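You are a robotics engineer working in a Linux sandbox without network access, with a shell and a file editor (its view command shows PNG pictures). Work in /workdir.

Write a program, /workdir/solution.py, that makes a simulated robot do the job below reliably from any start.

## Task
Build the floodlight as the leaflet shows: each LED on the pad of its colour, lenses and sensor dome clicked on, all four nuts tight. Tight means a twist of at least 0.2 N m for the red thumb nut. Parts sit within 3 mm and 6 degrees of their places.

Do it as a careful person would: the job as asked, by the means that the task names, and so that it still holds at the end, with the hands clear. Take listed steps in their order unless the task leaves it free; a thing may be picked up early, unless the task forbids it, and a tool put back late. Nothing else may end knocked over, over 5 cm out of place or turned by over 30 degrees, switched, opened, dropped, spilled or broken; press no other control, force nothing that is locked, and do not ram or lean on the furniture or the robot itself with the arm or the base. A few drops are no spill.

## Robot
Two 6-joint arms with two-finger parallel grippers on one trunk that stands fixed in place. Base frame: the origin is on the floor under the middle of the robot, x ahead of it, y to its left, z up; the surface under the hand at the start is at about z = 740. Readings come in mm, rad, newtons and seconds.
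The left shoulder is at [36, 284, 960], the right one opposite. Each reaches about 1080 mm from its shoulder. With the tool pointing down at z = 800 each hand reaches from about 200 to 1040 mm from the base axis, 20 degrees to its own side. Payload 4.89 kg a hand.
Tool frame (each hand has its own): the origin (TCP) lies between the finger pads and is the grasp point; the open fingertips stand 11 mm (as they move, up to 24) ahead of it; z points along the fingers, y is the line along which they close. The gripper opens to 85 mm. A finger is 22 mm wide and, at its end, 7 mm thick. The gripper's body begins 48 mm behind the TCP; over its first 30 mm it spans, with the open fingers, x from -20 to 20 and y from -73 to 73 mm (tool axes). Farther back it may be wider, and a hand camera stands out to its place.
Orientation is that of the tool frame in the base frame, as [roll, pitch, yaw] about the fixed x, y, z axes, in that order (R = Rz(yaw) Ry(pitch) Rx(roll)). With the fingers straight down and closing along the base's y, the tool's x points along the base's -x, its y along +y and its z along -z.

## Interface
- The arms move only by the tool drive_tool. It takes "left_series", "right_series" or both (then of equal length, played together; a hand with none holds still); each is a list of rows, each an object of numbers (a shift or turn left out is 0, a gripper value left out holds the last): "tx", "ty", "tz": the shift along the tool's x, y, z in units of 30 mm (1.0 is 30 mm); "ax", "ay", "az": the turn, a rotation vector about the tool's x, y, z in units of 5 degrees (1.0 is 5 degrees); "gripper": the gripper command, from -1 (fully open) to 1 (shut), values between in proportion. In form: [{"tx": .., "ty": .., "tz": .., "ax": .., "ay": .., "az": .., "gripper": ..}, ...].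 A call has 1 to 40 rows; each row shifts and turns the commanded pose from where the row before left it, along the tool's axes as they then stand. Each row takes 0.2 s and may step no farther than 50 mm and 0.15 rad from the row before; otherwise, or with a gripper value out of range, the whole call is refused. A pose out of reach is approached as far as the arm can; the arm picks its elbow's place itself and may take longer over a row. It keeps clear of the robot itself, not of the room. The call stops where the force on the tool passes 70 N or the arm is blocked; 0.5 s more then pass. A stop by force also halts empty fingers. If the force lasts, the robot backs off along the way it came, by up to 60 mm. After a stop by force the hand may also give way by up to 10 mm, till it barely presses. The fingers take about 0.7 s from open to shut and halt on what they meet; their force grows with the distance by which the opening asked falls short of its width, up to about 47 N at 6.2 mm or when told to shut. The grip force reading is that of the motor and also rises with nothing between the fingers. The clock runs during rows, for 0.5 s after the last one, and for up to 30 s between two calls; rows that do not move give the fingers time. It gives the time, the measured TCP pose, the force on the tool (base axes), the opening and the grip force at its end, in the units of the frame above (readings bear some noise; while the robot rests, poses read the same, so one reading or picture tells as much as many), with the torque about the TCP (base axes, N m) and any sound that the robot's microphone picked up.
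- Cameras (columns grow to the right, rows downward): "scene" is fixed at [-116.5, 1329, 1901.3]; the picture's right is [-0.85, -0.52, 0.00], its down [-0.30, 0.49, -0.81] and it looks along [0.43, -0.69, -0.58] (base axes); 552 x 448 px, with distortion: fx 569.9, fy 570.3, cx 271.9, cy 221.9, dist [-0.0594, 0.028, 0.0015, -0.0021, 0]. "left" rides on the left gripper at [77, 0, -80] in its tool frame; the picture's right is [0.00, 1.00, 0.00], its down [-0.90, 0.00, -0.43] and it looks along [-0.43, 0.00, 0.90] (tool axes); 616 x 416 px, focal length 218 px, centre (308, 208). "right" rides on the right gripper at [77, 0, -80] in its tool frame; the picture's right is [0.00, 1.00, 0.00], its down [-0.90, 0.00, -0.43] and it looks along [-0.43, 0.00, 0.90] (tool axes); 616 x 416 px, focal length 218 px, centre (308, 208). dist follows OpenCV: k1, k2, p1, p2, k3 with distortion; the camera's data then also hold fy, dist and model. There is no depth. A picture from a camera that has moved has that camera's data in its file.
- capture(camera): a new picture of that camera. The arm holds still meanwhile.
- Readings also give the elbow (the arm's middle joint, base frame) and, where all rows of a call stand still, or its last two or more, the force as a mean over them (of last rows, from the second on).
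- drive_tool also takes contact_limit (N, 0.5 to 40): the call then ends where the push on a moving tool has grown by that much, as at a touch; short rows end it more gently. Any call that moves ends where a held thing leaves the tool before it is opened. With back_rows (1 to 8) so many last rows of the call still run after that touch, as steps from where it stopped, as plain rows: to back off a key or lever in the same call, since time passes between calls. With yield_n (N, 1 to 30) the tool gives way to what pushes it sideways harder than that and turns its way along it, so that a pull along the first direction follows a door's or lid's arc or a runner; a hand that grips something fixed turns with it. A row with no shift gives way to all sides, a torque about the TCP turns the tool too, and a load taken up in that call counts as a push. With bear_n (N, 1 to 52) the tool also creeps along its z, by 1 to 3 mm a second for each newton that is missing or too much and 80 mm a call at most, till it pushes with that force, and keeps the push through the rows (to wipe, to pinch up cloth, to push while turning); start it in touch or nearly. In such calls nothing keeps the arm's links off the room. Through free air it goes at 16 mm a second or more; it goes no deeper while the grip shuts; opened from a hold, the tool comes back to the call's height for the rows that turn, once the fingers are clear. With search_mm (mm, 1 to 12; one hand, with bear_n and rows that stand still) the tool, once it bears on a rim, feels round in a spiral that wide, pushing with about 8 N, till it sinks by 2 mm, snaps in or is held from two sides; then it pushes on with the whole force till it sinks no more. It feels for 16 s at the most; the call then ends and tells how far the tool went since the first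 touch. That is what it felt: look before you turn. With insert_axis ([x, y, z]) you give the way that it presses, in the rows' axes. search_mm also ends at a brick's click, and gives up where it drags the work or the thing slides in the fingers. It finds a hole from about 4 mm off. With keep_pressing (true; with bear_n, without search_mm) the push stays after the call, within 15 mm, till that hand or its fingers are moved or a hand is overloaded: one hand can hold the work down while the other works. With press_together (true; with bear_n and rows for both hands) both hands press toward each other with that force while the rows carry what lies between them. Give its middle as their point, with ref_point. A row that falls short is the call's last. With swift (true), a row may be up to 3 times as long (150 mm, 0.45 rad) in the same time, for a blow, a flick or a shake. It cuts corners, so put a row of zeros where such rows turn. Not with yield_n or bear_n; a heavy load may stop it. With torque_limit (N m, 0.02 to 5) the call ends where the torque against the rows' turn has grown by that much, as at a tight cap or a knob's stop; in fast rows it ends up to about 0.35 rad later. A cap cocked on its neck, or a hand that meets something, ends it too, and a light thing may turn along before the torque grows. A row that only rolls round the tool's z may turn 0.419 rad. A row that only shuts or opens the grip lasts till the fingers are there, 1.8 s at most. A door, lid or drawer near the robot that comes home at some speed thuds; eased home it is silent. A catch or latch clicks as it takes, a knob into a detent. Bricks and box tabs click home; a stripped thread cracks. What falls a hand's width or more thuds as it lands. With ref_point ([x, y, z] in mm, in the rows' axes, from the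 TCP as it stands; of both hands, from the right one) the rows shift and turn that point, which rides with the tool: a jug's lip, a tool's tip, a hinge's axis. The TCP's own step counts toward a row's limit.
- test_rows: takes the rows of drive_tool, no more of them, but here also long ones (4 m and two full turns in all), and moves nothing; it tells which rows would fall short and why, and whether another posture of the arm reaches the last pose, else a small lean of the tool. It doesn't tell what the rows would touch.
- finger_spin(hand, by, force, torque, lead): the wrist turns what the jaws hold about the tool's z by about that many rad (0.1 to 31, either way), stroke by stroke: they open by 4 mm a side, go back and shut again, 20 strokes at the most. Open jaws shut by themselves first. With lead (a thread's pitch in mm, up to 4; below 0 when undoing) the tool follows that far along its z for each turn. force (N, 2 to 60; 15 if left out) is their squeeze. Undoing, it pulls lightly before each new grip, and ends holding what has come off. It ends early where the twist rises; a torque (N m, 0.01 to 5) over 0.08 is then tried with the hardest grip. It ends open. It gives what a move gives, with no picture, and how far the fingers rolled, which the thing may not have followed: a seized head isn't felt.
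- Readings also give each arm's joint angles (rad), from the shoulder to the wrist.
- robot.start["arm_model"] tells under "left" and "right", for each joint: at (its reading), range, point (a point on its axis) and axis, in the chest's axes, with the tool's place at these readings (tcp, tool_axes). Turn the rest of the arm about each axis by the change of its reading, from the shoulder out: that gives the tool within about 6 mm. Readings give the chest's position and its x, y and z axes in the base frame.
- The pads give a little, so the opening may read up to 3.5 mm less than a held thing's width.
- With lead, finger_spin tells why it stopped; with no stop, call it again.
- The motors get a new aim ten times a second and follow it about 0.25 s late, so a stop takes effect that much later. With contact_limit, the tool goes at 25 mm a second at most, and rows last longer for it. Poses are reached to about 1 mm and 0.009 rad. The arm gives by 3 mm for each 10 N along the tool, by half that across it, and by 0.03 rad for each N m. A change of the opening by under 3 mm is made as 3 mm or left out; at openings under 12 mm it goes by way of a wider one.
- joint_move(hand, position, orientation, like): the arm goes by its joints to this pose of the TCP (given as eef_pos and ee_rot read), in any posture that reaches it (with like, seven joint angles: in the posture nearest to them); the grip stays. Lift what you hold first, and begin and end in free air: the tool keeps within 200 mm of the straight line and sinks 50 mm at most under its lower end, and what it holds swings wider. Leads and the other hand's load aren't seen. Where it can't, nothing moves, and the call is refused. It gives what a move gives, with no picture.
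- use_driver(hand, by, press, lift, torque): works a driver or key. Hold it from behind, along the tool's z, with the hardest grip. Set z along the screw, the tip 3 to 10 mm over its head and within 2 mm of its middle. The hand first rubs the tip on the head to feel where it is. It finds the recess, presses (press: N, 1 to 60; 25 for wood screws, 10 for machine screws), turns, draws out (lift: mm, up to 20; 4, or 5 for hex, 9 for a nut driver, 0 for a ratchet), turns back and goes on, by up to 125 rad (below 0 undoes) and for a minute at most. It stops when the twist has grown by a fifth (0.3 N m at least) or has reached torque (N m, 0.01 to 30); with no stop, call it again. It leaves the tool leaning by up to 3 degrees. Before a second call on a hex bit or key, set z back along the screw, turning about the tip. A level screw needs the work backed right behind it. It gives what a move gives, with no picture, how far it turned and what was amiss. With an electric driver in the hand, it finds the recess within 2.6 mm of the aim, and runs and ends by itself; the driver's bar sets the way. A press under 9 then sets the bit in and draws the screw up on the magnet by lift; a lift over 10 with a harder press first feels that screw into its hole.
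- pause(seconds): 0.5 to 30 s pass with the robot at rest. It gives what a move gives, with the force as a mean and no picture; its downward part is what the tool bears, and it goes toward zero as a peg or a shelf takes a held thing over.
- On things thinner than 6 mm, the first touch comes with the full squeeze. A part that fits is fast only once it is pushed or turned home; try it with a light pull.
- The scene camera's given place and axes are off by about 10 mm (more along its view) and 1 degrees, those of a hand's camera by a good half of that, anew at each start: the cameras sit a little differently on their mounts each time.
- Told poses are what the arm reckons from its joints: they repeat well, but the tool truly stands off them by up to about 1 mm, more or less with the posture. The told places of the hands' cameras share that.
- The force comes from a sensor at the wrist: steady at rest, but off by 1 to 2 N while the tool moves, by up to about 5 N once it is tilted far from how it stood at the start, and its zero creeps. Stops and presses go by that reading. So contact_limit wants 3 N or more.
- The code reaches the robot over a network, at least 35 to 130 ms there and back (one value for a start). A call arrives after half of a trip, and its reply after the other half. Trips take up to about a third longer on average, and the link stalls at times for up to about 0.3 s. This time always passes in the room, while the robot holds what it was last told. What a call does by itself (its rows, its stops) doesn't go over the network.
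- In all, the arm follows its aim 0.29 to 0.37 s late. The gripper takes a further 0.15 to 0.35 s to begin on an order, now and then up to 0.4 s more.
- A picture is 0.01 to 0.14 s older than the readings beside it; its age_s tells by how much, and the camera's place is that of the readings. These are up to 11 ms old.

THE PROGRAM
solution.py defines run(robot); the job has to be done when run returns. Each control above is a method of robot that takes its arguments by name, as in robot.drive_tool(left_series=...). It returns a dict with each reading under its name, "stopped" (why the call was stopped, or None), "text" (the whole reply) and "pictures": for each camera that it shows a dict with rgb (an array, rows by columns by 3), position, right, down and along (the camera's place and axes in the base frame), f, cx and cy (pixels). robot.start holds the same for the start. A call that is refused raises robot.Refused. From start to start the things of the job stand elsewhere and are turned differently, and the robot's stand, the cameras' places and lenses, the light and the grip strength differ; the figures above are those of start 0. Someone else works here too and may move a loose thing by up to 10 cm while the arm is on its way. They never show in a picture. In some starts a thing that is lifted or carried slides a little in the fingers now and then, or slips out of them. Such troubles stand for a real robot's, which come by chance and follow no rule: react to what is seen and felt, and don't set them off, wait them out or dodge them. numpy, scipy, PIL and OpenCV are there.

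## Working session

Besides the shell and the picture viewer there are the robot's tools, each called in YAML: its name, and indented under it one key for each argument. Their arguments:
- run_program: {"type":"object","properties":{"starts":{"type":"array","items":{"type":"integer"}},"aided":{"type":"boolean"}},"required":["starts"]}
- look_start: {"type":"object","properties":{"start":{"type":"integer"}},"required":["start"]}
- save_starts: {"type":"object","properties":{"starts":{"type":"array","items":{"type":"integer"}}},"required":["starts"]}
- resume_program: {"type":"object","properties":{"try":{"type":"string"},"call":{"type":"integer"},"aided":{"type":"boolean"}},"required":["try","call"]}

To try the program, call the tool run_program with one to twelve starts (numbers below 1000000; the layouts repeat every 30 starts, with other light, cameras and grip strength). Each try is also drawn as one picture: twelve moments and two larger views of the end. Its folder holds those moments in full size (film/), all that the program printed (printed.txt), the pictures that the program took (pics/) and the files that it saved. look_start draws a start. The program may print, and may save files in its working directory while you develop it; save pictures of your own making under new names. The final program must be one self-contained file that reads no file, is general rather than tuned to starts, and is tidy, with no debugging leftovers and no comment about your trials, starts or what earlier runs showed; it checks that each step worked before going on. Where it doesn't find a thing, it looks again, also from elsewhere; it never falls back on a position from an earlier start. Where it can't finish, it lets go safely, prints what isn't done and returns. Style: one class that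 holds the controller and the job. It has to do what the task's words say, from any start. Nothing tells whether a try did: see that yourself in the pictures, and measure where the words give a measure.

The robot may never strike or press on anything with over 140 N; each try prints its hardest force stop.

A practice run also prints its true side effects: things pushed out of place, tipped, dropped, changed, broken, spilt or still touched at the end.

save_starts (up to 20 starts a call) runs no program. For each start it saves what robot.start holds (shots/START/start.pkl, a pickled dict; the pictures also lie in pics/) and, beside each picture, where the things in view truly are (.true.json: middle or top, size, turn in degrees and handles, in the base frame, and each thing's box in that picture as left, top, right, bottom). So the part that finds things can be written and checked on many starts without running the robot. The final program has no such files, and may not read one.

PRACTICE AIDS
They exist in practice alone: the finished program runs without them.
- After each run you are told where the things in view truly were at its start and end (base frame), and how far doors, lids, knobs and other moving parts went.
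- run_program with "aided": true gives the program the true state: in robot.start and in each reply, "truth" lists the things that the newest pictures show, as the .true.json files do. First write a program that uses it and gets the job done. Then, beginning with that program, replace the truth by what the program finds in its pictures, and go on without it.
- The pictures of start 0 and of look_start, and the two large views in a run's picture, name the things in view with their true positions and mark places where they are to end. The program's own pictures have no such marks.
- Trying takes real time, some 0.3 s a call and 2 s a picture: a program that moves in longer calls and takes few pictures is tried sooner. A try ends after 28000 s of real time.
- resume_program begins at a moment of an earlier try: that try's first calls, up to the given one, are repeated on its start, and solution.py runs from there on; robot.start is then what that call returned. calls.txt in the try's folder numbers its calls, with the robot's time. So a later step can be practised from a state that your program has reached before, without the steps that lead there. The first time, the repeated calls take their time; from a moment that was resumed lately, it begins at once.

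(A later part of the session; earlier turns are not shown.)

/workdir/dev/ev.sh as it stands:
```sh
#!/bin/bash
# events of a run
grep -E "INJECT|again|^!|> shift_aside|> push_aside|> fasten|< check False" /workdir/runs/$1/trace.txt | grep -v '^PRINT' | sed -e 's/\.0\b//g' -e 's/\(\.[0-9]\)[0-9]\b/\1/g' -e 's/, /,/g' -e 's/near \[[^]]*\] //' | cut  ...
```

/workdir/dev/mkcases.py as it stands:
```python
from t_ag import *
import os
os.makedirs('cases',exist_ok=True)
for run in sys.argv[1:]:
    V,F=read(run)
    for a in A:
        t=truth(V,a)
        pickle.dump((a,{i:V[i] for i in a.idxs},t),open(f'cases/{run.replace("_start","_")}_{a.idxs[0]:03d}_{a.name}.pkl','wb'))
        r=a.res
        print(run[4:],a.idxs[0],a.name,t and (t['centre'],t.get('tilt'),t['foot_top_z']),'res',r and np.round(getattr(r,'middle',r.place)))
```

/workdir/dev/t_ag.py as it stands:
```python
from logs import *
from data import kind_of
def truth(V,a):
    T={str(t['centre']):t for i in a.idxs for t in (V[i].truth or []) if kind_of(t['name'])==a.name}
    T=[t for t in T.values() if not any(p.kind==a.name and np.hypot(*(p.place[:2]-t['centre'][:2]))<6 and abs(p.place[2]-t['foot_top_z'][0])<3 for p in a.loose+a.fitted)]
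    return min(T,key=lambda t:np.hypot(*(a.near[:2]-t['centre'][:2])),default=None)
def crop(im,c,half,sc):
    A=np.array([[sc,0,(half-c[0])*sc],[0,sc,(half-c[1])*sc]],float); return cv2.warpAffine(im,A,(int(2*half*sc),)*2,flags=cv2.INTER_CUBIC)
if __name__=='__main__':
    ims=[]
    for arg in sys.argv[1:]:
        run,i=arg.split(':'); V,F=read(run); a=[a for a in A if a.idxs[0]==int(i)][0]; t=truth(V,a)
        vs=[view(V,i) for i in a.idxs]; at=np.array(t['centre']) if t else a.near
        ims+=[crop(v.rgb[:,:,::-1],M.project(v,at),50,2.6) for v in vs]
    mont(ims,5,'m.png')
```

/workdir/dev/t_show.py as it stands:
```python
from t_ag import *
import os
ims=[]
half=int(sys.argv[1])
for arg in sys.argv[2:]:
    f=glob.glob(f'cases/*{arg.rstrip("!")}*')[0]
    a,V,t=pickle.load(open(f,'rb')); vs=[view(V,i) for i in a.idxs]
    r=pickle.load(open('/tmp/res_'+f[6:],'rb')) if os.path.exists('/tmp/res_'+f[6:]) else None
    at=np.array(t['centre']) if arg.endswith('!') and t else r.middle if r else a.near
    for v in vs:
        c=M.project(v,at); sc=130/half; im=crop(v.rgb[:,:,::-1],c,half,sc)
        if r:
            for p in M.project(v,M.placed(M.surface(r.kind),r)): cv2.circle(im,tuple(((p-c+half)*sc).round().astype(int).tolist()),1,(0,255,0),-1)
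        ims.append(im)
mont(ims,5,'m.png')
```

run_program:
  starts: [93,94,95,96,97,98,99,100,101,102]
  aided: true

```text
start 93: the program ran to its end; ended at 3013 s after 1207 calls; force stops 0; side effects: none; picture: runs/022_start93/film.png
truly, at the start (base frame, mm): warm flood led middle [787.0, -116.0, 746.0], turned 126.0 degrees; flood reflector middle [656.0, 23.0, 756.0], turned -47.0 degrees; cool flood led middle [872.0, 422.0, 746.0], turned 137.0 degrees; flood reflector middle [987.0, 91.0, 756.0], turned 47.0 degrees; warm flood led middle [604.0, 113.0, 746.0], turned 152.0 degrees; flood reflector middle [983.0, 433.0, 756.0], turned -115.0 degrees; cool flood led middle [597.0, -144.0, 746.0], turned -13.0 degrees; flood reflector middle [682.0, 165.0, 756.0], turned -67.0 degrees; floodlight shell middle [907.0, 238.0, 763.0], turned -96.0 degrees; floodlight front middle [932.0, -208.0, 748.0], turned -90.0 degrees; flood lens middle [688.0, -228.0, 745.0], turned -30.0 degrees; red thumb nut middle [642.0, 290.0, 747.0], turned -59.0 degrees; flood lens middle [972.0, -363.0, 745.0], turned -141.0 degrees; red thumb nut middle [762.0, 452.0, 747.0], turned 70.0 degrees; flood lens middle [714.0, -66.0, 745.0], turned 177.0 degrees; red thumb nut middle [704.0, -129.0, 747.0], turned -114.0 degrees
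truly, at the end (base frame, mm): warm flood led middle [778.0, 52.0, 776.0], turned 180.0 degrees; flood reflector middle [850.0, -20.0, 791.0], turned -142.0 degrees; cool flood led middle [778.0, -20.0, 776.0], turned 90.0 degrees; flood reflector middle [778.0, 52.0, 791.0], turned 86.0 degrees; warm flood led middle [850.0, -20.0, 776.0], turned 180.0 degrees; flood reflector middle [779.0, -20.0, 791.0], turned -47.0 degrees; cool flood led middle [851.0, 51.0, 776.0], turned 0.0 degrees; flood reflector middle [850.0, 51.0, 791.0], turned 15.0 degrees; floodlight shell middle [814.0, 15.0, 793.0], turned -90.0 degrees; floodlight front middle [815.0, 15.0, 824.0], turned -90.0 degrees; flood lens middle [850.0, -20.0, 810.0], turned -37.0 degrees; red thumb nut middle [882.0, 83.0, 827.0], turned -75.0 degrees; flood lens middle [778.0, 52.0, 810.0], turned -133.0 degrees; red thumb nut middle [746.0, 83.0, 827.0], turned 29.0 degrees; flood lens middle [850.0, 51.0, 810.0], turned 101.0 degrees; red thumb nut middle [882.0, -53.0, 827.0], turned -147.0 degrees
The floodlight is built.
calls 1207 sim 3013 s real 2921 s retries 10

start 94: the program ran to its end; ended at 2491 s after 994 calls; force stops 0; side effects: none; picture: runs/022_start94/film.png
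truly, at the start (base frame, mm): warm flood led middle [838.0, 19.0, 746.0], turned 19.0 degrees; flood reflector middle [434.0, 55.0, 756.0], turned -108.0 degrees; cool flood led middle [574.0, 214.0, 746.0], turned 95.0 degrees; flood reflector middle [628.0, 504.0, 756.0], turned -66.0 degrees; warm flood led middle [608.0, -126.0, 746.0], turned -123.0 degrees; flood reflector middle [402.0, 202.0, 756.0], turned 99.0 degrees; cool flood led middle [383.0, -91.0, 746.0], turned -158.0 degrees; flood reflector middle [537.0, 111.0, 756.0], turned 80.0 degrees; floodlight shell middle [720.0, 286.0, 763.0], turned -92.0 degrees; floodlight front middle [764.0, -188.0, 748.0], turned -82.0 degrees; flood lens middle [536.0, 19.0, 745.0], turned 70.0 degrees; red thumb nut middle [603.0, 374.0, 747.0], turned 176.0 degrees; flood lens middle [500.0, -234.0, 745.0], turned -8.0 degrees; red thumb nut middle [783.0, 432.0, 747.0], turned 9.0 degrees; flood lens middle [843.0, -458.0, 745.0], turned -54.0 degrees; red thumb nut middle [600.0, -432.0, 747.0], turned 76.0 degrees
truly, at the end (base frame, mm): flood reflector middle [736.0, 52.0, 791.0], turned -78.0 degrees; cool flood led middle [736.0, 51.0, 776.0], turned 90.0 degrees; flood reflector middle [664.0, 51.0, 791.0], turned -86.0 degrees; warm flood led middle [664.0, 51.0, 776.0], turned -180.0 degrees; flood reflector middle [665.0, -21.0, 791.0], turned 115.0 degrees; cool flood led middle [664.0, -21.0, 776.0], turned -180.0 degrees; flood reflector middle [736.0, -21.0, 791.0], turned 43.0 degrees; floodlight shell middle [700.0, 15.0, 793.0], turned -90.0 degrees; floodlight front middle [699.0, 14.0, 824.0], turned -90.0 degrees; flood lens middle [736.0, -21.0, 810.0], turned 67.0 degrees;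 red thumb nut middle [768.0, 83.0, 827.0], turned 150.0 degrees; flood lens middle [665.0, -21.0, 810.0], turned -91.0 degrees; red thumb nut middle [632.0, -53.0, 827.0], turned -27.0 degrees; flood lens middle [664.0, 51.0, 810.0], turned -20.0 degrees; red thumb nut middle [632.0, 83.0, 827.0], turned 81.0 degrees; flood lens middle [736.0, 52.0, 810.0], turned 69.0 degrees
The floodlight is built.
calls 994 sim 2491 s real 2557 s retries 14

start 95: the program ran to its end; ended at 2351 s after 981 calls; force stops 0; side effects: none; picture: runs/022_start95/film.png
truly, at the start (base frame, mm): warm flood led middle [724.0, -228.0, 746.0], turned -140.0 degrees; flood reflector middle [660.0, 240.0, 756.0], turned -162.0 degrees; cool flood led middle [606.0, 326.0, 746.0], turned 41.0 degrees; flood reflector middle [995.0, 442.0, 756.0], turned 73.0 degrees; warm flood led middle [615.0, 109.0, 746.0], turned -67.0 degrees; flood reflector middle [712.0, 83.0, 756.0], turned -2.0 degrees; cool flood led middle [985.0, 67.0, 746.0], turned -143.0 degrees; flood reflector middle [812.0, 109.0, 756.0], turned -115.0 degrees; floodlight shell middle [945.0, 195.0, 763.0], turned -90.0 degrees; floodlight front middle [902.0, -242.0, 748.0], turned -75.0 degrees; flood lens middle [882.0, -411.0, 745.0], turned -164.0 degrees; red thumb nut middle [715.0, 359.0, 747.0], turned -144.0 degrees; flood lens middle [558.0, -179.0, 745.0], turned 161.0 degrees; red thumb nut middle [951.0, 338.0, 747.0], turned -69.0 degrees; flood lens middle [638.0, -114.0, 745.0], turned -65.0 degrees; red thumb nut middle [1008.0, -488.0, 747.0], turned 91.0 degrees
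truly, at the end (base frame, mm): flood reflector middle [769.0, -72.0, 791.0], turned -154.0 degrees; flood reflector middle [769.0, 1.0, 791.0], turned 75.0 degrees; flood reflector middle [840.0, -71.0, 791.0], turned -78.0 degrees; flood reflector middle [841.0, 0.0, 791.0], turned -100.0 degrees; floodlight shell middle [805.0, -36.0, 793.0], turned -91.0 degrees; floodlight front middle [805.0, -35.0, 824.0], turned -91.0 degrees; flood lens middle [769.0, 1.0, 810.0], turned -149.0 degrees; red thumb nut middle [873.0, 31.0, 827.0], turned -164.0 degrees; flood lens middle [841.0, 0.0, 810.0], turned -2.0 degrees; red thumb nut middle [737.0, 33.0, 827.0], turned -89.0 degrees; flood lens middle [840.0, -71.0, 810.0], turned -82.0 degrees; red thumb nut middle [871.0, -105.0, 827.0], turned 93.0 degrees; flood lens middle [769.0, -72.0, 810.0], turned -29.0 degrees; red thumb nut middle [735.0, -103.0, 827.0], turned 88.0 degrees; sensor dome middle [805.0, -35.0, 832.0], turned 106.0 degrees
The floodlight is built.
calls 981 sim 2351 s real 2560 s retries 6

start 96: the program ran to its end; ended at 2185 s after 852 calls; force stops 0; side effects: none; picture: runs/022_start96/film.png
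truly, at the start (base frame, mm): warm flood led middle [544.0, 13.0, 746.0], turned -98.0 degrees; flood reflector middle [657.0, 171.0, 756.0], turned 28.0 degrees; cool flood led middle [656.0, -40.0, 746.0], turned 112.0 degrees; flood reflector middle [671.0, 323.0, 756.0], turned -126.0 degrees; warm flood led middle [650.0, -392.0, 746.0], turned 171.0 degrees; flood reflector middle [628.0, 73.0, 756.0], turned -97.0 degrees; cool flood led middle [578.0, -148.0, 746.0], turned -152.0 degrees; flood reflector middle [900.0, 334.0, 756.0], turned 162.0 degrees; floodlight shell middle [877.0, 175.0, 763.0], turned -90.0 degrees; floodlight front middle [821.0, -307.0, 748.0], turned -95.0 degrees; flood lens middle [671.0, -253.0, 745.0], turned -68.0 degrees; red thumb nut middle [668.0, 240.0, 747.0], turned -132.0 degrees; flood lens middle [786.0, -571.0, 745.0], turned -41.0 degrees; red thumb nut middle [570.0, 103.0, 747.0], turned -178.0 degrees; flood lens middle [656.0, -128.0, 745.0], turned -63.0 degrees; red thumb nut middle [681.0, -457.0, 747.0], turned -100.0 degrees
truly, at the end (base frame, mm): flood reflector middle [832.0, -49.0, 791.0], turned 28.0 degrees; flood reflector middle [760.0, -121.0, 791.0], turned -128.0 degrees; flood reflector middle [832.0, -120.0, 791.0], turned -128.0 degrees; cool flood led middle [760.0, -121.0, 776.0], turned -180.0 degrees; flood reflector middle [760.0, -49.0, 791.0], turned 166.0 degrees; floodlight shell middle [796.0, -85.0, 793.0], turned 0.0 degrees; floodlight front middle [796.0, -85.0, 824.0], turned -90.0 degrees; flood lens middle [832.0, -49.0, 810.0], turned -75.0 degrees; red thumb nut middle [728.0, -153.0, 827.0], turned -144.0 degrees; flood lens middle [760.0, -49.0, 810.0], turned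 0.0 degrees; red thumb nut middle [864.0, -16.0, 827.0], turned 124.0 degrees; flood lens middle [832.0, -120.0, 810.0], turned -77.0 degrees; red thumb nut middle [728.0, -17.0, 827.0], turned -102.0 degrees; flood lens middle [760.0, -121.0, 810.0], turned 150.0 degrees; red thumb nut middle [864.0, -152.0, 827.0], turned 124.0 degrees
The floodlight is built.
calls 852 sim 2185 s real 2392 s retries 9

start 97: the program ran to its end; ended at 2181 s after 828 calls; force stops 0; side effects: none; picture: runs/022_start97/film.png
truly, at the start (base frame, mm): warm flood led middle [574.0, 56.0, 746.0], turned -117.0 degrees; flood reflector middle [538.0, 232.0, 756.0], turned -7.0 degrees; cool flood led middle [509.0, 21.0, 746.0], turned 12.0 degrees; flood reflector middle [634.0, 175.0, 756.0], turned 177.0 degrees; warm flood led middle [463.0, -164.0, 746.0], turned 147.0 degrees; flood reflector middle [839.0, -20.0, 756.0], turned 133.0 degrees; cool flood led middle [568.0, -90.0, 746.0], turned -135.0 degrees; flood reflector middle [923.0, 297.0, 756.0], turned -63.0 degrees; floodlight shell middle [786.0, 183.0, 763.0], turned -89.0 degrees; floodlight front middle [765.0, -249.0, 748.0], turned -92.0 degrees; flood lens middle [566.0, -187.0, 745.0], turned -43.0 degrees; red thumb nut middle [587.0, 114.0, 747.0], turned -99.0 degrees; flood lens middle [680.0, -408.0, 745.0], turned 138.0 degrees; red thumb nut middle [740.0, 342.0, 747.0], turned -88.0 degrees; flood lens middle [555.0, -301.0, 745.0], turned -43.0 degrees; red thumb nut middle [513.0, -397.0, 747.0], turned 30.0 degrees
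truly, at the end (base frame, mm): flood reflector middle [665.0, -70.0, 791.0], turned 2.0 degrees; cool flood led middle [664.0, -70.0, 776.0], turned 0.0 degrees; flood reflector middle [736.0, 2.0, 791.0], turned -177.0 degrees; flood reflector middle [736.0, -70.0, 791.0], turned 116.0 degrees; flood reflector middle [663.0, 1.0, 791.0], turned -75.0 degrees; floodlight shell middle [699.0, -34.0, 793.0], turned -90.0 degrees; floodlight front middle [701.0, -34.0, 824.0], turned -90.0 degrees; flood lens middle [736.0, -70.0, 810.0], turned -51.0 degrees; red thumb nut middle [768.0, 34.0, 827.0], turned -101.0 degrees; flood lens middle [665.0, -70.0, 810.0], turned 154.0 degrees; red thumb nut middle [632.0, -102.0, 827.0], turned -113.0 degrees; flood lens middle [736.0, 2.0, 810.0], turned -42.0 degrees; red thumb nut middle [632.0, 34.0, 827.0], turned 24.0 degrees; flood lens middle [663.0, 1.0, 810.0], turned -136.0 degrees; red thumb nut middle [768.0, -102.0, 827.0], turned -180.0 degrees; sensor dome middle [701.0, -34.0, 832.0], turned -105.0 degrees
The floodlight is built.
calls 828 sim 2181 s real 2350 s retries 8

start 98: the program ran to its end; ended at 2005 s after 732 calls; force stops 0; side effects: none; picture: runs/022_start98/film.png
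truly, at the start (base frame, mm): warm flood led middle [490.0, 90.0, 746.0], turned -176.0 degrees; flood reflector middle [496.0, 246.0, 756.0], turned -123.0 degrees; cool flood led middle [666.0, -381.0, 746.0], turned -144.0 degrees; flood reflector middle [541.0, -85.0, 756.0], turned 170.0 degrees; warm flood led middle [616.0, -295.0, 746.0], turned -60.0 degrees; flood reflector middle [883.0, 312.0, 756.0], turned -68.0 degrees; cool flood led middle [609.0, -45.0, 746.0], turned -113.0 degrees; flood reflector middle [641.0, 275.0, 756.0], turned -79.0 degrees; floodlight shell middle [738.0, 114.0, 763.0], turned 96.0 degrees; floodlight front middle [799.0, -283.0, 748.0], turned -93.0 degrees; flood lens middle [671.0, -464.0, 745.0], turned -40.0 degrees; red thumb nut middle [597.0, 207.0, 747.0], turned -88.0 degrees; flood lens middle [774.0, -440.0, 745.0], turned -94.0 degrees; red thumb nut middle [460.0, 4.0, 747.0], turned -154.0 degrees; flood lens middle [543.0, -235.0, 745.0], turned 89.0 degrees; red thumb nut middle [623.0, -140.0, 747.0], turned -86.0 degrees
truly, at the end (base frame, mm): warm flood led middle [714.0, -49.0, 776.0], turned 180.0 degrees; flood reflector middle [714.0, -122.0, 791.0], turned -116.0 degrees; cool flood led middle [714.0, -121.0, 776.0], turned 180.0 degrees; flood reflector middle [785.0, -121.0, 791.0], turned 148.0 degrees; warm flood led middle [785.0, -121.0, 776.0], turned -90.0 degrees; flood reflector middle [714.0, -48.0, 791.0], turned -68.0 degrees; cool flood led middle [786.0, -50.0, 776.0], turned -90.0 degrees; flood reflector middle [787.0, -50.0, 791.0], turned -80.0 degrees; floodlight shell middle [750.0, -85.0, 793.0], turned 90.0 degrees; floodlight front middle [750.0, -85.0, 824.0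], turned -90.0 degrees; flood lens middle [714.0, -122.0, 810.0], turned -25.0 degrees; red thumb nut middle [682.0, -17.0, 827.0], turned -98.0 degrees; flood lens middle [787.0, -50.0, 810.0], turned -80.0 degrees; red thumb nut middle [681.0, -153.0, 827.0], turned 47.0 degrees; flood lens middle [785.0, -121.0, 810.0], turned 81.0 degrees; red thumb nut middle [817.0, -154.0, 827.0], turned -101.0 degrees
The floodlight is built.
calls 732 sim 2005 s real 2297 s retries 4

start 99: the program ran to its end; ended at 2094 s after 842 calls; force stops 0; side effects: none; picture: runs/022_start99/film.png
truly, at the start (base frame, mm): warm flood led middle [560.0, 214.0, 746.0], turned -24.0 degrees; flood reflector middle [832.0, 379.0, 756.0], turned 156.0 degrees; cool flood led middle [382.0, -11.0, 746.0], turned -114.0 degrees; flood reflector middle [422.0, 190.0, 756.0], turned -38.0 degrees; warm flood led middle [519.0, 27.0, 746.0], turned -7.0 degrees; flood reflector middle [533.0, 432.0, 756.0], turned 87.0 degrees; cool flood led middle [540.0, -252.0, 746.0], turned 62.0 degrees; flood reflector middle [525.0, 312.0, 756.0], turned -75.0 degrees; floodlight shell middle [745.0, 245.0, 763.0], turned -90.0 degrees; floodlight front middle [745.0, -215.0, 748.0], turned -90.0 degrees; flood lens middle [375.0, -216.0, 745.0], turned 154.0 degrees; red thumb nut middle [591.0, 273.0, 747.0], turned 69.0 degrees; flood lens middle [587.0, -352.0, 745.0], turned -167.0 degrees; red thumb nut middle [761.0, 459.0, 747.0], turned 141.0 degrees; flood lens middle [570.0, -142.0, 745.0], turned -117.0 degrees; red thumb nut middle [481.0, -115.0, 747.0], turned -53.0 degrees
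truly, at the end (base frame, mm): warm flood led middle [614.0, 52.0, 776.0], turned 0.0 degrees; flood reflector middle [614.0, -21.0, 791.0], turned 134.0 degrees; cool flood led middle [686.0, 52.0, 776.0], turned -90.0 degrees; flood reflector middle [685.0, -21.0, 791.0], turned -23.0 degrees; flood reflector middle [614.0, 52.0, 791.0], turned 73.0 degrees; cool flood led middle [613.0, -20.0, 776.0], turned 90.0 degrees; flood reflector middle [686.0, 52.0, 791.0], turned -75.0 degrees; floodlight shell middle [649.0, 16.0, 793.0], turned -90.0 degrees; floodlight front middle [648.0, 16.0, 824.0], turned -90.0 degrees; flood lens middle [686.0, 52.0, 810.0], turned 139.0 degrees; red thumb nut middle [718.0, 83.0, 827.0], turned 53.0 degrees; flood lens middle [614.0, -21.0, 810.0], turned -159.0 degrees; red thumb nut middle [582.0, 84.0, 827.0], turned 108.0 degrees; flood lens middle [685.0, -21.0, 810.0], turned -79.0 degrees; red thumb nut middle [717.0, -53.0, 827.0], turned -75.0 degrees; flood lens middle [614.0, 52.0, 810.0], turned -71.0 degrees
The floodlight is built.
calls 842 sim 2094 s real 2263 s retries 9

start 100: the program ran to its end; ended at 1320 s after 633 calls; force stops 0; side effects: none; picture: runs/022_start100/film.png
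truly, at the start (base frame, mm): warm flood led middle [539.0, 200.0, 746.0], turned 4.0 degrees; flood reflector middle [338.0, 37.0, 756.0], turned 39.0 degrees; cool flood led middle [644.0, 483.0, 746.0], turned -157.0 degrees; flood reflector middle [427.0, 128.0, 756.0], turned 161.0 degrees; warm flood led middle [588.0, -162.0, 746.0], turned 32.0 degrees; flood reflector middle [406.0, 367.0, 756.0], turned -179.0 degrees; cool flood led middle [453.0, -155.0, 746.0], turned -51.0 degrees; flood reflector middle [735.0, 429.0, 756.0], turned 16.0 degrees; floodlight shell middle [745.0, 245.0, 763.0], turned -90.0 degrees; floodlight front middle [745.0, -215.0, 748.0], turned -90.0 degrees; flood lens middle [477.0, 23.0, 745.0], turned -171.0 degrees; red thumb nut middle [589.0, 324.0, 747.0], turned -17.0 degrees; flood lens middle [577.0, -274.0, 745.0], turned 105.0 degrees; red thumb nut middle [781.0, 85.0, 747.0], turned -145.0 degrees; flood lens middle [523.0, -387.0, 745.0], turned 50.0 degrees; red thumb nut middle [618.0, -345.0, 747.0], turned 3.0 degrees
truly, at the end (base frame, mm): warm flood led middle [614.0, 51.0, 776.0], turned 0.0 degrees; flood reflector middle [687.0, 50.0, 791.0], turned 77.0 degrees; cool flood led middle [614.0, -21.0, 776.0], turned -180.0 degrees; flood reflector middle [686.0, -20.0, 791.0], turned 116.0 degrees; warm flood led middle [686.0, -21.0, 776.0], turned 0.0 degrees; flood reflector middle [614.0, 52.0, 791.0], turned 168.0 degrees; cool flood led middle [686.0, 51.0, 776.0], turned 0.0 degrees; flood reflector middle [615.0, -22.0, 796.0], turned 0.0 degrees; floodlight shell middle [426.0, 285.0, 763.0], turned -75.0 degrees; floodlight front middle [745.0, -215.0, 748.0], turned -90.0 degrees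; flood lens middle [594.0, 9.0, 788.0], turned -147.0 degrees; red thumb nut middle [589.0, 324.0, 747.0], turned -17.0 degrees; flood lens middle [577.0, -274.0, 745.0], turned 105.0 degrees; red thumb nut middle [781.0, 85.0, 747.0], turned -145.0 degrees; flood lens middle [523.0, -387.0, 745.0], turned 50.0 degrees; red thumb nut middle [618.0, -345.0, 747.0], turned 3.0 degrees
Stopped: the step failed each time. Not fitted: lens, lens, lens, lens, shell, front, nut, nut, nut, nut, dome.
calls 633 sim 1320 s real 967 s retries 11

start 101: the program ran to its end; ended at 2679 s after 1073 calls; force stops 0; side effects: none; picture: runs/022_start101/film.png
truly, at the start (base frame, mm): warm flood led middle [660.0, -143.0, 746.0], turned -24.0 degrees; flood reflector middle [569.0, 166.0, 756.0], turned -66.0 degrees; cool flood led middle [680.0, 270.0, 746.0], turned 25.0 degrees; flood reflector middle [504.0, 263.0, 756.0], turned 63.0 degrees; warm flood led middle [575.0, 61.0, 746.0], turned -59.0 degrees; flood reflector middle [736.0, 498.0, 756.0], turned 58.0 degrees; cool flood led middle [693.0, -400.0, 746.0], turned 63.0 degrees; flood reflector middle [803.0, 401.0, 756.0], turned -175.0 degrees; floodlight shell middle [824.0, 262.0, 763.0], turned -81.0 degrees; floodlight front middle [837.0, -241.0, 748.0], turned -95.0 degrees; flood lens middle [585.0, -37.0, 745.0], turned 180.0 degrees; red thumb nut middle [661.0, 412.0, 747.0], turned 20.0 degrees; flood lens middle [847.0, -408.0, 745.0], turned 174.0 degrees; red thumb nut middle [576.0, 339.0, 747.0], turned -84.0 degrees; flood lens middle [477.0, 102.0, 745.0], turned -3.0 degrees; red thumb nut middle [602.0, -133.0, 747.0], turned -159.0 degrees
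truly, at the end (base frame, mm): warm flood led middle [786.0, -21.0, 776.0], turned 0.0 degrees; flood reflector middle [787.0, -21.0, 791.0], turned -102.0 degrees; cool flood led middle [786.0, 51.0, 776.0], turned -90.0 degrees; flood reflector middle [787.0, 51.0, 791.0], turned 177.0 degrees; warm flood led middle [714.0, 51.0, 776.0], turned -90.0 degrees; flood reflector middle [713.0, 51.0, 791.0], turned 43.0 degrees; cool flood led middle [714.0, -22.0, 776.0], turned 90.0 degrees; flood reflector middle [714.0, -21.0, 791.0], turned -159.0 degrees; floodlight shell middle [749.0, 15.0, 793.0], turned -90.0 degrees; floodlight front middle [750.0, 15.0, 824.0], turned -90.0 degrees; flood lens middle [787.0, -21.0, 810.0], turned -149.0 degrees; red thumb nut middle [682.0, 83.0, 827.0], turned -12.0 degrees; flood lens middle [713.0, 51.0, 810.0], turned -178.0 degrees; red thumb nut middle [682.0, -53.0, 827.0], turned -101.0 degrees; flood lens middle [787.0, 51.0, 810.0], turned 20.0 degrees; red thumb nut middle [818.0, 83.0, 827.0], turned -145.0 degrees
The floodlight is built.
calls 1073 sim 2679 s real 2723 s retries 11

start 102: the program ran to its end; ended at 1918 s after 746 calls; force stops 0; side effects: none; picture: runs/022_start102/film.png
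truly, at the start (base frame, mm): warm flood led middle [337.0, 227.0, 746.0], turned 46.0 degrees; flood reflector middle [593.0, 305.0, 756.0], turned -112.0 degrees; cool flood led middle [564.0, 191.0, 746.0], turned 7.0 degrees; flood reflector middle [593.0, 401.0, 756.0], turned -43.0 degrees; warm flood led middle [494.0, -78.0, 746.0], turned 33.0 degrees; flood reflector middle [740.0, 394.0, 756.0], turned 146.0 degrees; cool flood led middle [399.0, -389.0, 746.0], turned 96.0 degrees; flood reflector middle [506.0, 41.0, 756.0], turned -14.0 degrees; floodlight shell middle [737.0, 230.0, 763.0], turned -89.0 degrees; floodlight front middle [739.0, -245.0, 748.0], turned -88.0 degrees; flood lens middle [365.0, -142.0, 745.0], turned -130.0 degrees; red thumb nut middle [373.0, 140.0, 747.0], turned 137.0 degrees; flood lens middle [569.0, -265.0, 745.0], turned -111.0 degrees; red thumb nut middle [419.0, 299.0, 747.0], turned -68.0 degrees; flood lens middle [675.0, -481.0, 745.0], turned -108.0 degrees; red thumb nut middle [550.0, -339.0, 747.0], turned -149.0 degrees
truly, at the end (base frame, mm): warm flood led middle [614.0, 51.0, 776.0], turned 90.0 degrees; flood reflector middle [687.0, 52.0, 791.0], turned -112.0 degrees; cool flood led middle [686.0, 52.0, 776.0], turned 0.0 degrees; flood reflector middle [614.0, 51.0, 791.0], turned -56.0 degrees; warm flood led middle [686.0, -20.0, 776.0], turned 0.0 degrees; flood reflector middle [615.0, -20.0, 791.0], turned 138.0 degrees; cool flood led middle [614.0, -20.0, 776.0], turned 90.0 degrees; flood reflector middle [686.0, -20.0, 791.0], turned 15.0 degrees; floodlight shell middle [650.0, 16.0, 793.0], turned -90.0 degrees; floodlight front middle [651.0, 16.0, 824.0], turned -90.0 degrees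; flood lens middle [615.0, -20.0, 810.0], turned -149.0 degrees; red thumb nut middle [718.0, -53.0, 827.0], turned 147.0 degrees; flood lens middle [687.0, 52.0, 810.0], turned -110.0 degrees; red thumb nut middle [582.0, -52.0, 827.0], turned -87.0 degrees; flood lens middle [614.0, 51.0, 810.0], turned -4.0 degrees; red thumb nut middle [718.0, 83.0, 827.0], turned -156.0 degrees
The floodlight is built.
calls 746 sim 1918 s real 2343 s retries 4
```

```bash
cd /workdir/dev; ./ev.sh 022_start100 150 | head -40
```

```text
! pick the warm part is not where it was
   again 26 warm -> ([547.6,-114.7,740.2],'tilt 0','upright',54) TRUE [([547,-115,746],0)] 4s
   again 31 warm -> ([547.4,-114.4,740.2],'tilt 0','upright',67) TRUE [([547,-115,746],0)] 4s
   INJECT lens
! set_in the lens part has slipped out of the fingers
< check False
   again 80 lens -> ([746.7,141.7,764.0],'tilt 66','stray',8) TRUE [([594,9,788],42)] 3s
   again 85 lens -> ([701.5,305.3,763.3],'tilt 61','stray',9) TRUE [([594,9,788],42)] 3s
   again 102 lens -> ([872.3,-183.8,740.2],'tilt 0','upright',4) TRUE [([594,9,788],42)] 3s
   again 107 lens -> ([869.3,-182.9,740.2],'tilt 0','upright',4) TRUE [([594,9,788],42)] 3s
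   again 112 lens -> ([711.5,106.8,765.3],'tilt 113','stray',12) TRUE [([594,9,788],42)] 4s
   again 117 lens -> ([723.0,148.4,766.5],'tilt 104','stray',8) TRUE [([594,9,788],42)] 3s
   again 122 lens -> ([681.5,267.1,767.5],'tilt 77','stray',13) TRUE [([594,9,788],42)] 3s
   again 127 lens -> ([683.5,107.2,788.6],'tilt 114','stray',8) TRUE [([594,9,788],42)] 3s
   again 132 lens -> ([707.5,307.5,764.2],'tilt 69','stray',11) TRUE [([594,9,788],42)] 3s
   again 137 lens -> ([670.5,245.9,765.5],'tilt 95','stray',11) TRUE [([594,9,788],42)] 3s
> shift_aside . .
> shift_aside . .
! pick the fingers did not close on the lens part
   again 144 lens -> ([565.0,76.9,795.4],'tilt 99','stray',14) TRUE [([594,9,788],42)] 4s
   again 149 lens -> ([594.3,9.4,788.8],'tilt 41','stray',27) TRUE [([594,9,788],42)] 3s
> shift_aside . .
> push_aside ('lens',[594.3,9.4,788.8])
> shift_aside . .
> push_aside ('lens',[594.3,9.4,788.8])
! shift_aside no hand can take the lens part
   again 156 lens -> ([593.6,9.1,788.7],'tilt 41','stray',35) TRUE [([594,9,788],42)] 3s
> shift_aside . .
> push_aside ('lens',[593.6,9.1,788.7])
! shift_aside no hand can take the lens part
   again 161 lens -> ([594.0,9.3,788.7],'tilt 41','stray',35) TRUE [([594,9,788],42)] 3s
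> shift_aside . .
> push_aside ('lens',[594.0,9.3,788.7])
! shift_aside no hand can take the lens part
   again 166 lens -> ([593.9,9.5,788.5],'tilt 40','stray',34) TRUE [([594,9,788],42)] 3s
> shift_aside . .
> push_aside ('lens',[593.9,9.5,788.5])
! shift_aside no hand can take the lens part
   again 171 lens -> ([594.2,9.7,788.7],'tilt 41','stray',33) TRUE [([594,9,788],42)] 3s
> shift_aside . .
```

```bash
cd /workdir/runs && for s in 93 94 95 96 97 98 99 101 102; do echo "== $s inj $(grep -c INJECT 022_start$s/trace.txt) again $(grep -c '   again' 022_start$s/trace.txt) push $(grep -c '> push_aside' 022_start$s/trace.txt)"; grep '^!' 022_start$s/trace.txt | sed 's/the //g; s/ part//' | sort | uniq -c | awk '{$2="";printf "%s;",$0}'; echo; done
```

```text
== 93 inj 6 again 22 push 0
1  feel cool has slipped out of fingers;1  feel reflector has slipped out of fingers;1  feel warm has slipped out of fingers;1  fill reflector did not sit right;1  pick lens is not where it was;1  put_down lens has slipped out of fingers;3  set_in reflector has slipped out of fingers;1  set_in warm has slipped out of fingers;
== 94 inj 8 again 13 push 0
1  feel dome has slipped out of fingers;2  feel lens has slipped out of fingers;2  feel nut has slipped out of fingers;2  fill lens did not sit right;1  pick lens is not where it was;1  pick nut is caught on something;4  set_in lens has slipped out of fingers;1  set_in nut has slipped out of fingers;
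== 95 inj 3 again 8 push 0
1  feel lens has slipped out of fingers;1  pick dome is not where it was;1  set_in front does not go into its seat;2  set_in lens has slipped out of fingers;1  set_in reflector has slipped out of fingers;
== 96 inj 7 again 7 push 0
1  feel dome has slipped out of fingers;2  feel reflector has slipped out of fingers;1  feel shell has slipped out of fingers;1  fill shell did not sit right;1  pick warm is not where it was;1  set_in front has slipped out of fingers;1  set_in reflector has slipped out of fingers;1  set_in shell has slipped out of fingers;
== 97 inj 5 again 6 push 0
1  feel cool has slipped out of fingers;1  feel reflector has slipped out of fingers;1  fill reflector did not sit right;1  fill warm did not sit right;1  pick cool is not where it was;1  set_in reflector has slipped out of fingers;2  set_in warm has slipped out of fingers;
== 98 inj 2 again 4 push 0
1  feel dome has slipped out of fingers;1  fill nut did not sit right;1  pick cool is not where it was;1  set_in nut has slipped out of fingers;
== 99 inj 4 again 6 push 0
1  feel dome has slipped out of fingers;2  feel nut has slipped out of fingers;1  feel reflector has slipped out of fingers;4  pick nut is caught on something;1  set_in nut has slipped out of fingers;
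== 101 inj 6 again 16 push 0
2  fill cool did not sit right;2  fill reflector did not sit right;1  fill warm did not sit right;2  set_in cool has slipped out of fingers;2  set_in reflector has slipped out of fingers;2  set_in warm has slipped out of fingers;
== 102 inj 4 again 2 push 0
2  feel lens has slipped out of fingers;2  set_in lens has slipped out of fingers;
```

```bash
cd /workdir/dev && export OMP_NUM_THREADS=1 OPENBLAS_NUM_THREADS=1; python mkcases.py $(cd ../runs; ls -d 022_*) > /tmp/mk.txt; ls cases | wc -l; python t_st.py 100_080 100_156; python t_show.py 60 '100_080!' 100_156; grep -B6 -A14 INJECT ../runs/022_start100/trace.txt | cut -c1-170
```

```text
146
022_100_080_lens off  96 spot (154, 3) T  42 z 48 | tilt  66 d 203.8 sc 8 3s
022_100_156_lens off   3 spot (16, 0) T  42 z 48 | tilt  41 d 0.8 sc 35 3s
  340 623s l drive_ 2  [476.6, 23.4, 792.4] F [0.1, 0.2, -0.4] w 64.5   
  341 625s l drive_ 6 {'contact_limit': 4} [477.0, 24.0, 766.1] F [-0.5, 0.5, 0.5] w 64.5   
  342 628s l drive_ 1  [477.0, 23.9, 766.3] F [-0.5, 0.5, 2.8] w 49.7   
   view 78 call 343
< load [0.22, -0.0, -26.06] 0.0
> set_in left ('lens', [685.96, -19.48, 804.24])
   INJECT lens
  344 631s l drive_ 11  [685.8, -18.9, 842.4] F [0.7, 0.2, -0.6] w 58.1   
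  345 632s r pause 0 {'seconds': 0.5} [429.5, -359.2, 1051.3] F [0.0, 0.7, 0.5] w 38.1   
  346 633s l drive_ 1  [685.5, -18.8, 842.5] F [0.5, 0.3, -0.5] w 58.1   
! set_in the lens part has slipped out of the fingers
PRINT Trying again: the lens part has slipped out of the fingers.
  347 635s l drive_ 7  [685.8, -19.5, 890.7] F [0.0, 0.8, -1.0] w 58.1   
> fill ('lens', [36.0, -36.0])
> check ('lens', [36.0, -36.0])
  348 636s l drive_ 1  [685.7, -19.4, 891.7] F [0.0, 0.7, -0.9] w 0.0   
  349 638s l drive_ 5  [686.7, -20.1, 900.4] F [0.0, -0.4, -1.0] w 0.0   
   view 79 call 350
   fit 79 n 16 at [650.39, 16.19, 740.24] d [0.27, -0.09] dyaw -0.87 sc 0.46
   fit 79 n 1 at [678.73, -18.18, 804.24] d [-7.2, 2.09] dyaw 0.00 sc 0.41
  351 641s l drive_ 1  [686.7, -20.1, 900.4] F [0.0, -0.3, -1.0] w 38.1   
```

View /workdir/dev/m.png

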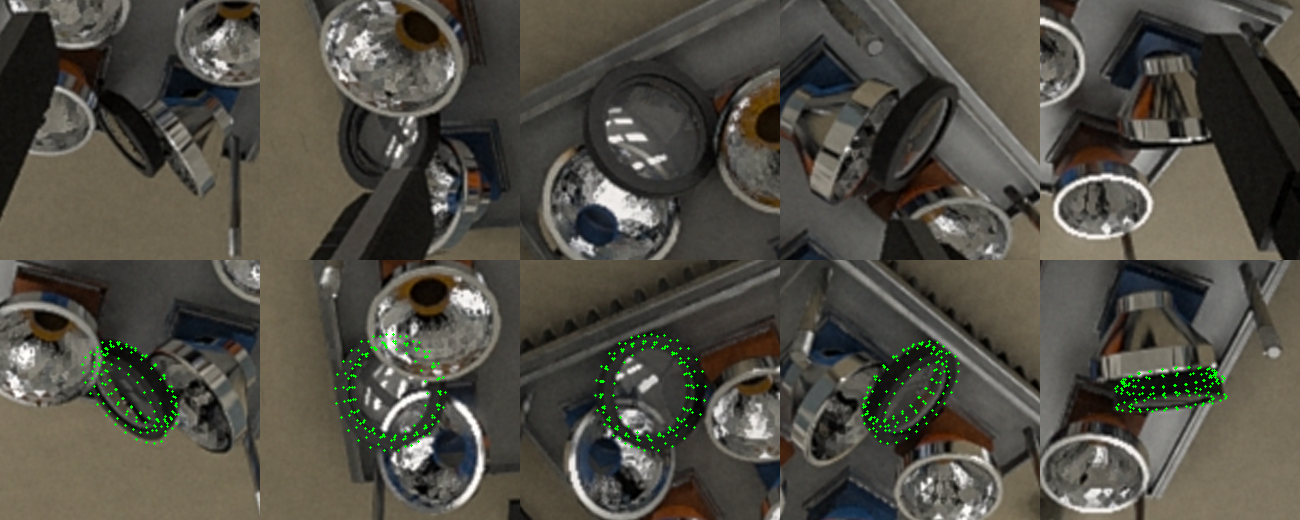

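```bash
cd /workdir/dev && cat > ev.sh <<'E'
#!/bin/bash
grep -E "INJECT|again|^!|> push_aside|> fasten|> pick .* [-]?[01]\.[0-9]*[1-9]$" /workdir/runs/$1/trace.txt | grep -v '^PRINT' | sed -e 's/\.0\b//g' -e 's/\([0-9][0-9]\)\.[0-9]*/\1/g' -e 's/, /,/g' -e 's/near \[[^]]*\] //' -e "s/'//g; s/ the / /g; s/ part / /; s/has slipped out of.*/slip/; s/^ *//; s/[][()]//g; s/tilt //" | cut -c1-${2:-120}
E
./ev.sh 022_start93 | paste - - | cut -c1-220; echo; ./ev.sh 022_start99| paste - - | cut -c1-220
```

```text
! pick lens is not where it was	again 25 lens -> 730,-11,748,179,stray,50 TRUE 730,-11,745,0 3s
again 31 lens -> 510,8.78,765,90,stray,50 TRUE 511,9,765,90 3s	again 37 lens -> 520,14,748,178,stray,55 TRUE 520,15,745,0 4s
again 43 lens -> 522,16,764,90,stray,47 TRUE 522,16,765,90 3s	again 49 lens -> 506,0.01,747,179,stray,55 TRUE 505,0,745,0 3s
! put_down lens slip	again 55 lens -> 555,32,747,177,stray,50 TRUE 554,32,745,0 4s
again 61 lens -> 517,15,765,90,stray,48 TRUE 518,16,765,90 4s	again 67 lens -> 520,0.28,740,0,upright,56 TRUE 520,0,745,0 3s
INJECT cool	! feel cool slip
! set_in warm slip	again 93 warm -> 787,-118,740,0,upright,64 TRUE 787,-119,746,0 4s
INJECT warm	! feel warm slip
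INJECT reflector	! set_in reflector slip
again 106 reflector -> 779,-55,781,91,stray,8 TRUE 523,-38,757,61 4s	again 111 reflector -> 772,-55,780,95,stray,8 TRUE 523,-38,757,61 4s
again 128 reflector -> 775,-50,786,79,stray,10 TRUE 523,-38,757,61 4s	again 133 reflector -> 864,-56,784,95,stray,8 TRUE 523,-38,757,61 4s
again 138 reflector -> 523,-38,758,60,stray,16 TRUE 523,-38,757,61 4s	again 143 reflector -> 761,-57,786,98,stray,9 TRUE 523,-38,757,61 4s
again 148 reflector -> 853,96,800,115,stray,5 TRUE 523,-38,757,61 4s	again 153 reflector -> 774,-56,783,98,stray,8 TRUE 523,-38,757,61 4s
again 159 reflector -> 505,-135,740,0,upright,49 TRUE 505,-135,756,0 4s	INJECT reflector
! set_in reflector slip	again 168 reflector -> 826,77,789,45,stray,30 TRUE 826,78,789,46 3s
again 174 reflector -> 639,165,740,0,upright,46 TRUE 640,165,756,0 4s	! fill reflector did not sit right
INJECT reflector	! feel reflector slip
INJECT reflector	! set_in reflector slip
again 194 reflector -> 735,159,758,60,stray,30 TRUE 735,160,758,61 4s	again 200 reflector -> 610,104,740,0,upright,47 TRUE 610,105,756,0 4s
> fasten right lens,778,51,804 1.700522042222815 1.2	

! feel reflector slip	INJECT nut
! set_in nut slip	again 97 nut -> 612,-206,740,0,upright,45 TRUE 613,-205,747,0 3s
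again 102 nut -> 612,-206,740,0,upright,44 TRUE 613,-205,747,0 3s	INJECT nut
! feel nut slip	again 112 nut -> 718,-54,832,3,stray,41 TRUE 718,-53,833,0 3s
! pick nut is caught on something	again 119 nut -> 718,-54,832,2,stray,40 TRUE 718,-53,833,0 3s
! pick nut is caught on something	> fasten left nut,717,-52,820 6.430940287291719 -7.8
INJECT nut	! feel nut slip
again 136 nut -> 581,-53,832,2,stray,42 TRUE  3s	! pick nut is caught on something
again 143 nut -> 581,-53,832,3,stray,39 TRUE  3s	! pick nut is caught on something
> fasten left nut,580,-52,820 6.2309402872916735 -7.7	INJECT dome
! feel dome slip	> fasten left dome,649,17,821 0.8518765336546039 -0.4
```

```bash
cd /workdir/runs; grep -B8 -A3 -m1 "nut part is caught" 022_start99/trace.txt | cut -c1-150; echo; grep -B22 -m1 "front part does not go" 022_start95/trace.txt | cut -c1-150; echo;  grep -A22 "INJECT nut" 022_start98/trace.txt | cut -c1-130 | grep -v drive_
```

```text
  575 1004s l drive_ 1  [430.9, 361.0, 1050.3] F [-0.6, -1.1, -0.7] w 39.9   
  576 1009s l drive_ 20  [717.0, -54.3, 884.0] F [-0.7, -1.1, 0.0] w 39.9   
  577 1010s l drive_ 1 {'contact_limit': 4} [718.3, -54.0, 883.5] F [-0.6, -0.8, -0.4] w 39.9   
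  578 1012s l drive_ 6 {'contact_limit': 4} [718.5, -54.3, 855.9] F [-0.7, -0.4, -0.2] w 39.9   
  579 1013s l drive_ 1  [719.0, -53.0, 856.1] F [0.9, 1.9, 0.1] w 25.2   
   view 117 call 580
  581 1014s l drive_ 4 {'contact_limit': 10} [718.9, -53.2, 856.1] F [-1.8, -1.1, 0.0] w 25.2 stopped in row 3 (left hand): the force on the tool chan
  582 1016s l drive_ 1  [718.9, -53.1, 856.2] F [-0.4, -1.3, -0.2] w 34.4   
! pick the nut part is caught on something
PRINT Trying again: the nut part is caught on something.
  583 1018s l drive_ 6  [718.4, -53.1, 894.8] F [-0.3, -0.6, -0.6] w 34.4   
> fill ('nut', [68.0, -68.0])

  753 1340s r drive_ 6 {'contact_limit': 4} [902.4, -241.7, 769.9] F [-0.9, 0.4, 0.3] w 34.0   
  754 1341s r drive_ 1  [902.4, -241.7, 769.9] F [-1.6, -0.4, 0.3] w 19.6   
   view 150 call 755
< load [-0.11, 0.0, -29.65] 0.258
> set_in right ('front', [804.69, -35.53, 816.25])
  756 1345s r drive_ 13  [804.0, -35.6, 870.4] F [-0.9, -0.5, -2.5] w 19.6   
   view 151 call 757
   drift 150 151 2.0
> feel right [804.8, -35.56, 845.91, -0.27, 0.0] 23.0
  758 1346s r drive_ 1 {'contact_limit': 4} [804.7, -35.1, 868.4] F [-0.7, -0.1, -2.3] w 19.6   
  759 1347s r drive_ 2  [804.7, -36.5, 869.1] F [-1.1, 0.5, -2.5] w 19.6   
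  760 1348s r drive_ 2  [805.0, -34.8, 868.7] F [-1.3, -0.3, -2.9] w 19.6   
  761 1349s r drive_ 2  [804.1, -35.6, 868.8] F [-0.9, 0.8, -2.5] w 19.6   
  762 1350s r drive_ 2  [805.3, -36.0, 869.5] F [-1.4, 0.7, -2.4] w 19.6   
  763 1352s r drive_ 19 {'contact_limit': 4} [805.2, -36.1, 865.9] F [-1.2, 0.5, 0.8] w 19.6 stopped in row 6 (right hand): the force on the tool chan
< feel 19.99 miss [0.4, -0.54, 0.0]
  764 1353s r drive_ 4 {'bear_n': 10} [805.2, -36.1, 865.8] F [-3.4, -0.5, 9.5] w 19.6   
  765 1354s r drive_ 1  [805.2, -36.1, 865.8] F [-2.1, -0.1, 3.9] w 19.6   
  766 1355s r drive_ 1  [805.1, -36.1, 865.8] F [-1.0, 0.3, 1.0] w 19.6   
  767 1372s r drive_ 4 {'bear_n': 10, 'search_mm': 3} [804.1, -33.3, 863.8] F [-1.6, -2.1, 5.8] w 19.6   
  768 1373s r drive_ 1  [804.0, -33.3, 863.7] F [-2.3, 0.2, 3.4] w 19.6   
  769 1374s r drive_ 1  [804.0, -33.3, 863.7] F [-1.1, 0.4, -0.1] w 19.6   
! set_in the front part does not go into its seat

   INJECT nut
  608 1447s r pause 0 {'seconds': 0.5} [431.6, -361.1, 1050.9] F [-0.4, -0.4, 0.0] w 10.1   
! set_in the nut part has slipped out of the fingers
PRINT Trying again: the nut part has slipped out of the fingers.
> fill ('nut', [-68.0, -68.0])
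> check ('nut', [-68.0, -68.0])
   view 121 call 613
   fit 121 n 6 at [749.68, -85.15, 739.98] d [0.24, 0.05] dyaw -0.01 sc 0.82
   fit 121 n 2 at [672.56, -147.22, 819.68] d [-8.83, 5.64] dyaw 0.00 sc 0.03
< check False
> look_for nut [681.04, -152.5, 841.98]
   view 122 call 617
   view 123 call 619
```

```bash
cd /workdir/dev && export OMP_NUM_THREADS=1 OPENBLAS_NUM_THREADS=1; grep -A12 "> check ('nut'" ../runs/022_start99/trace.txt | grep -E "fit|feel [0-9-]|check [FT]" | sed -n 4,16p | cut -c1-110; rm -f /tmp/res_*; python t_show.py 32 '93_025!' '93_037!' '91_163!'
```

```text
< check False
   fit 118 n 4 at [650.46, 15.04, 740.61] d [5.47, -4.57] dyaw 4.63 sc 0.67
   fit 118 n 2 at [720.83, -52.73, 820.31] d [2.24, 0.09] dyaw -0.00 sc 0.58
< feel 6.53 miss [-0.23, -0.07, -0.0]
< check False
   fit 125 n 4 at [649.82, 15.68, 740.61] d [-0.64, 0.64] dyaw -0.62 sc 0.61
   fit 125 n 2 at [722.29, -53.32, 820.31] d [5.08, -0.4] dyaw 0.00 sc 0.68
< feel 6.43 miss [0.11, 0.42, 0.0]
   fit 130 n 5 at [649.87, 15.54, 740.61] d [-0.23, 0.08] dyaw 0.47 sc 0.69
   fit 130 n 2 at [717.84, 83.92, 820.31] d [0.41, -0.05] dyaw 0.00 sc 0.62
   fit 135 n 6 at [648.93, 13.42, 740.61] d [-0.27, -0.27] dyaw -0.42 sc 0.51
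   fit 135 n 2 at [584.85, -53.43, 820.31] d [4.52, 0.55] dyaw -0.00 sc 0.60
< feel 5.13 miss [0.35, 0.23, 0.0]
```

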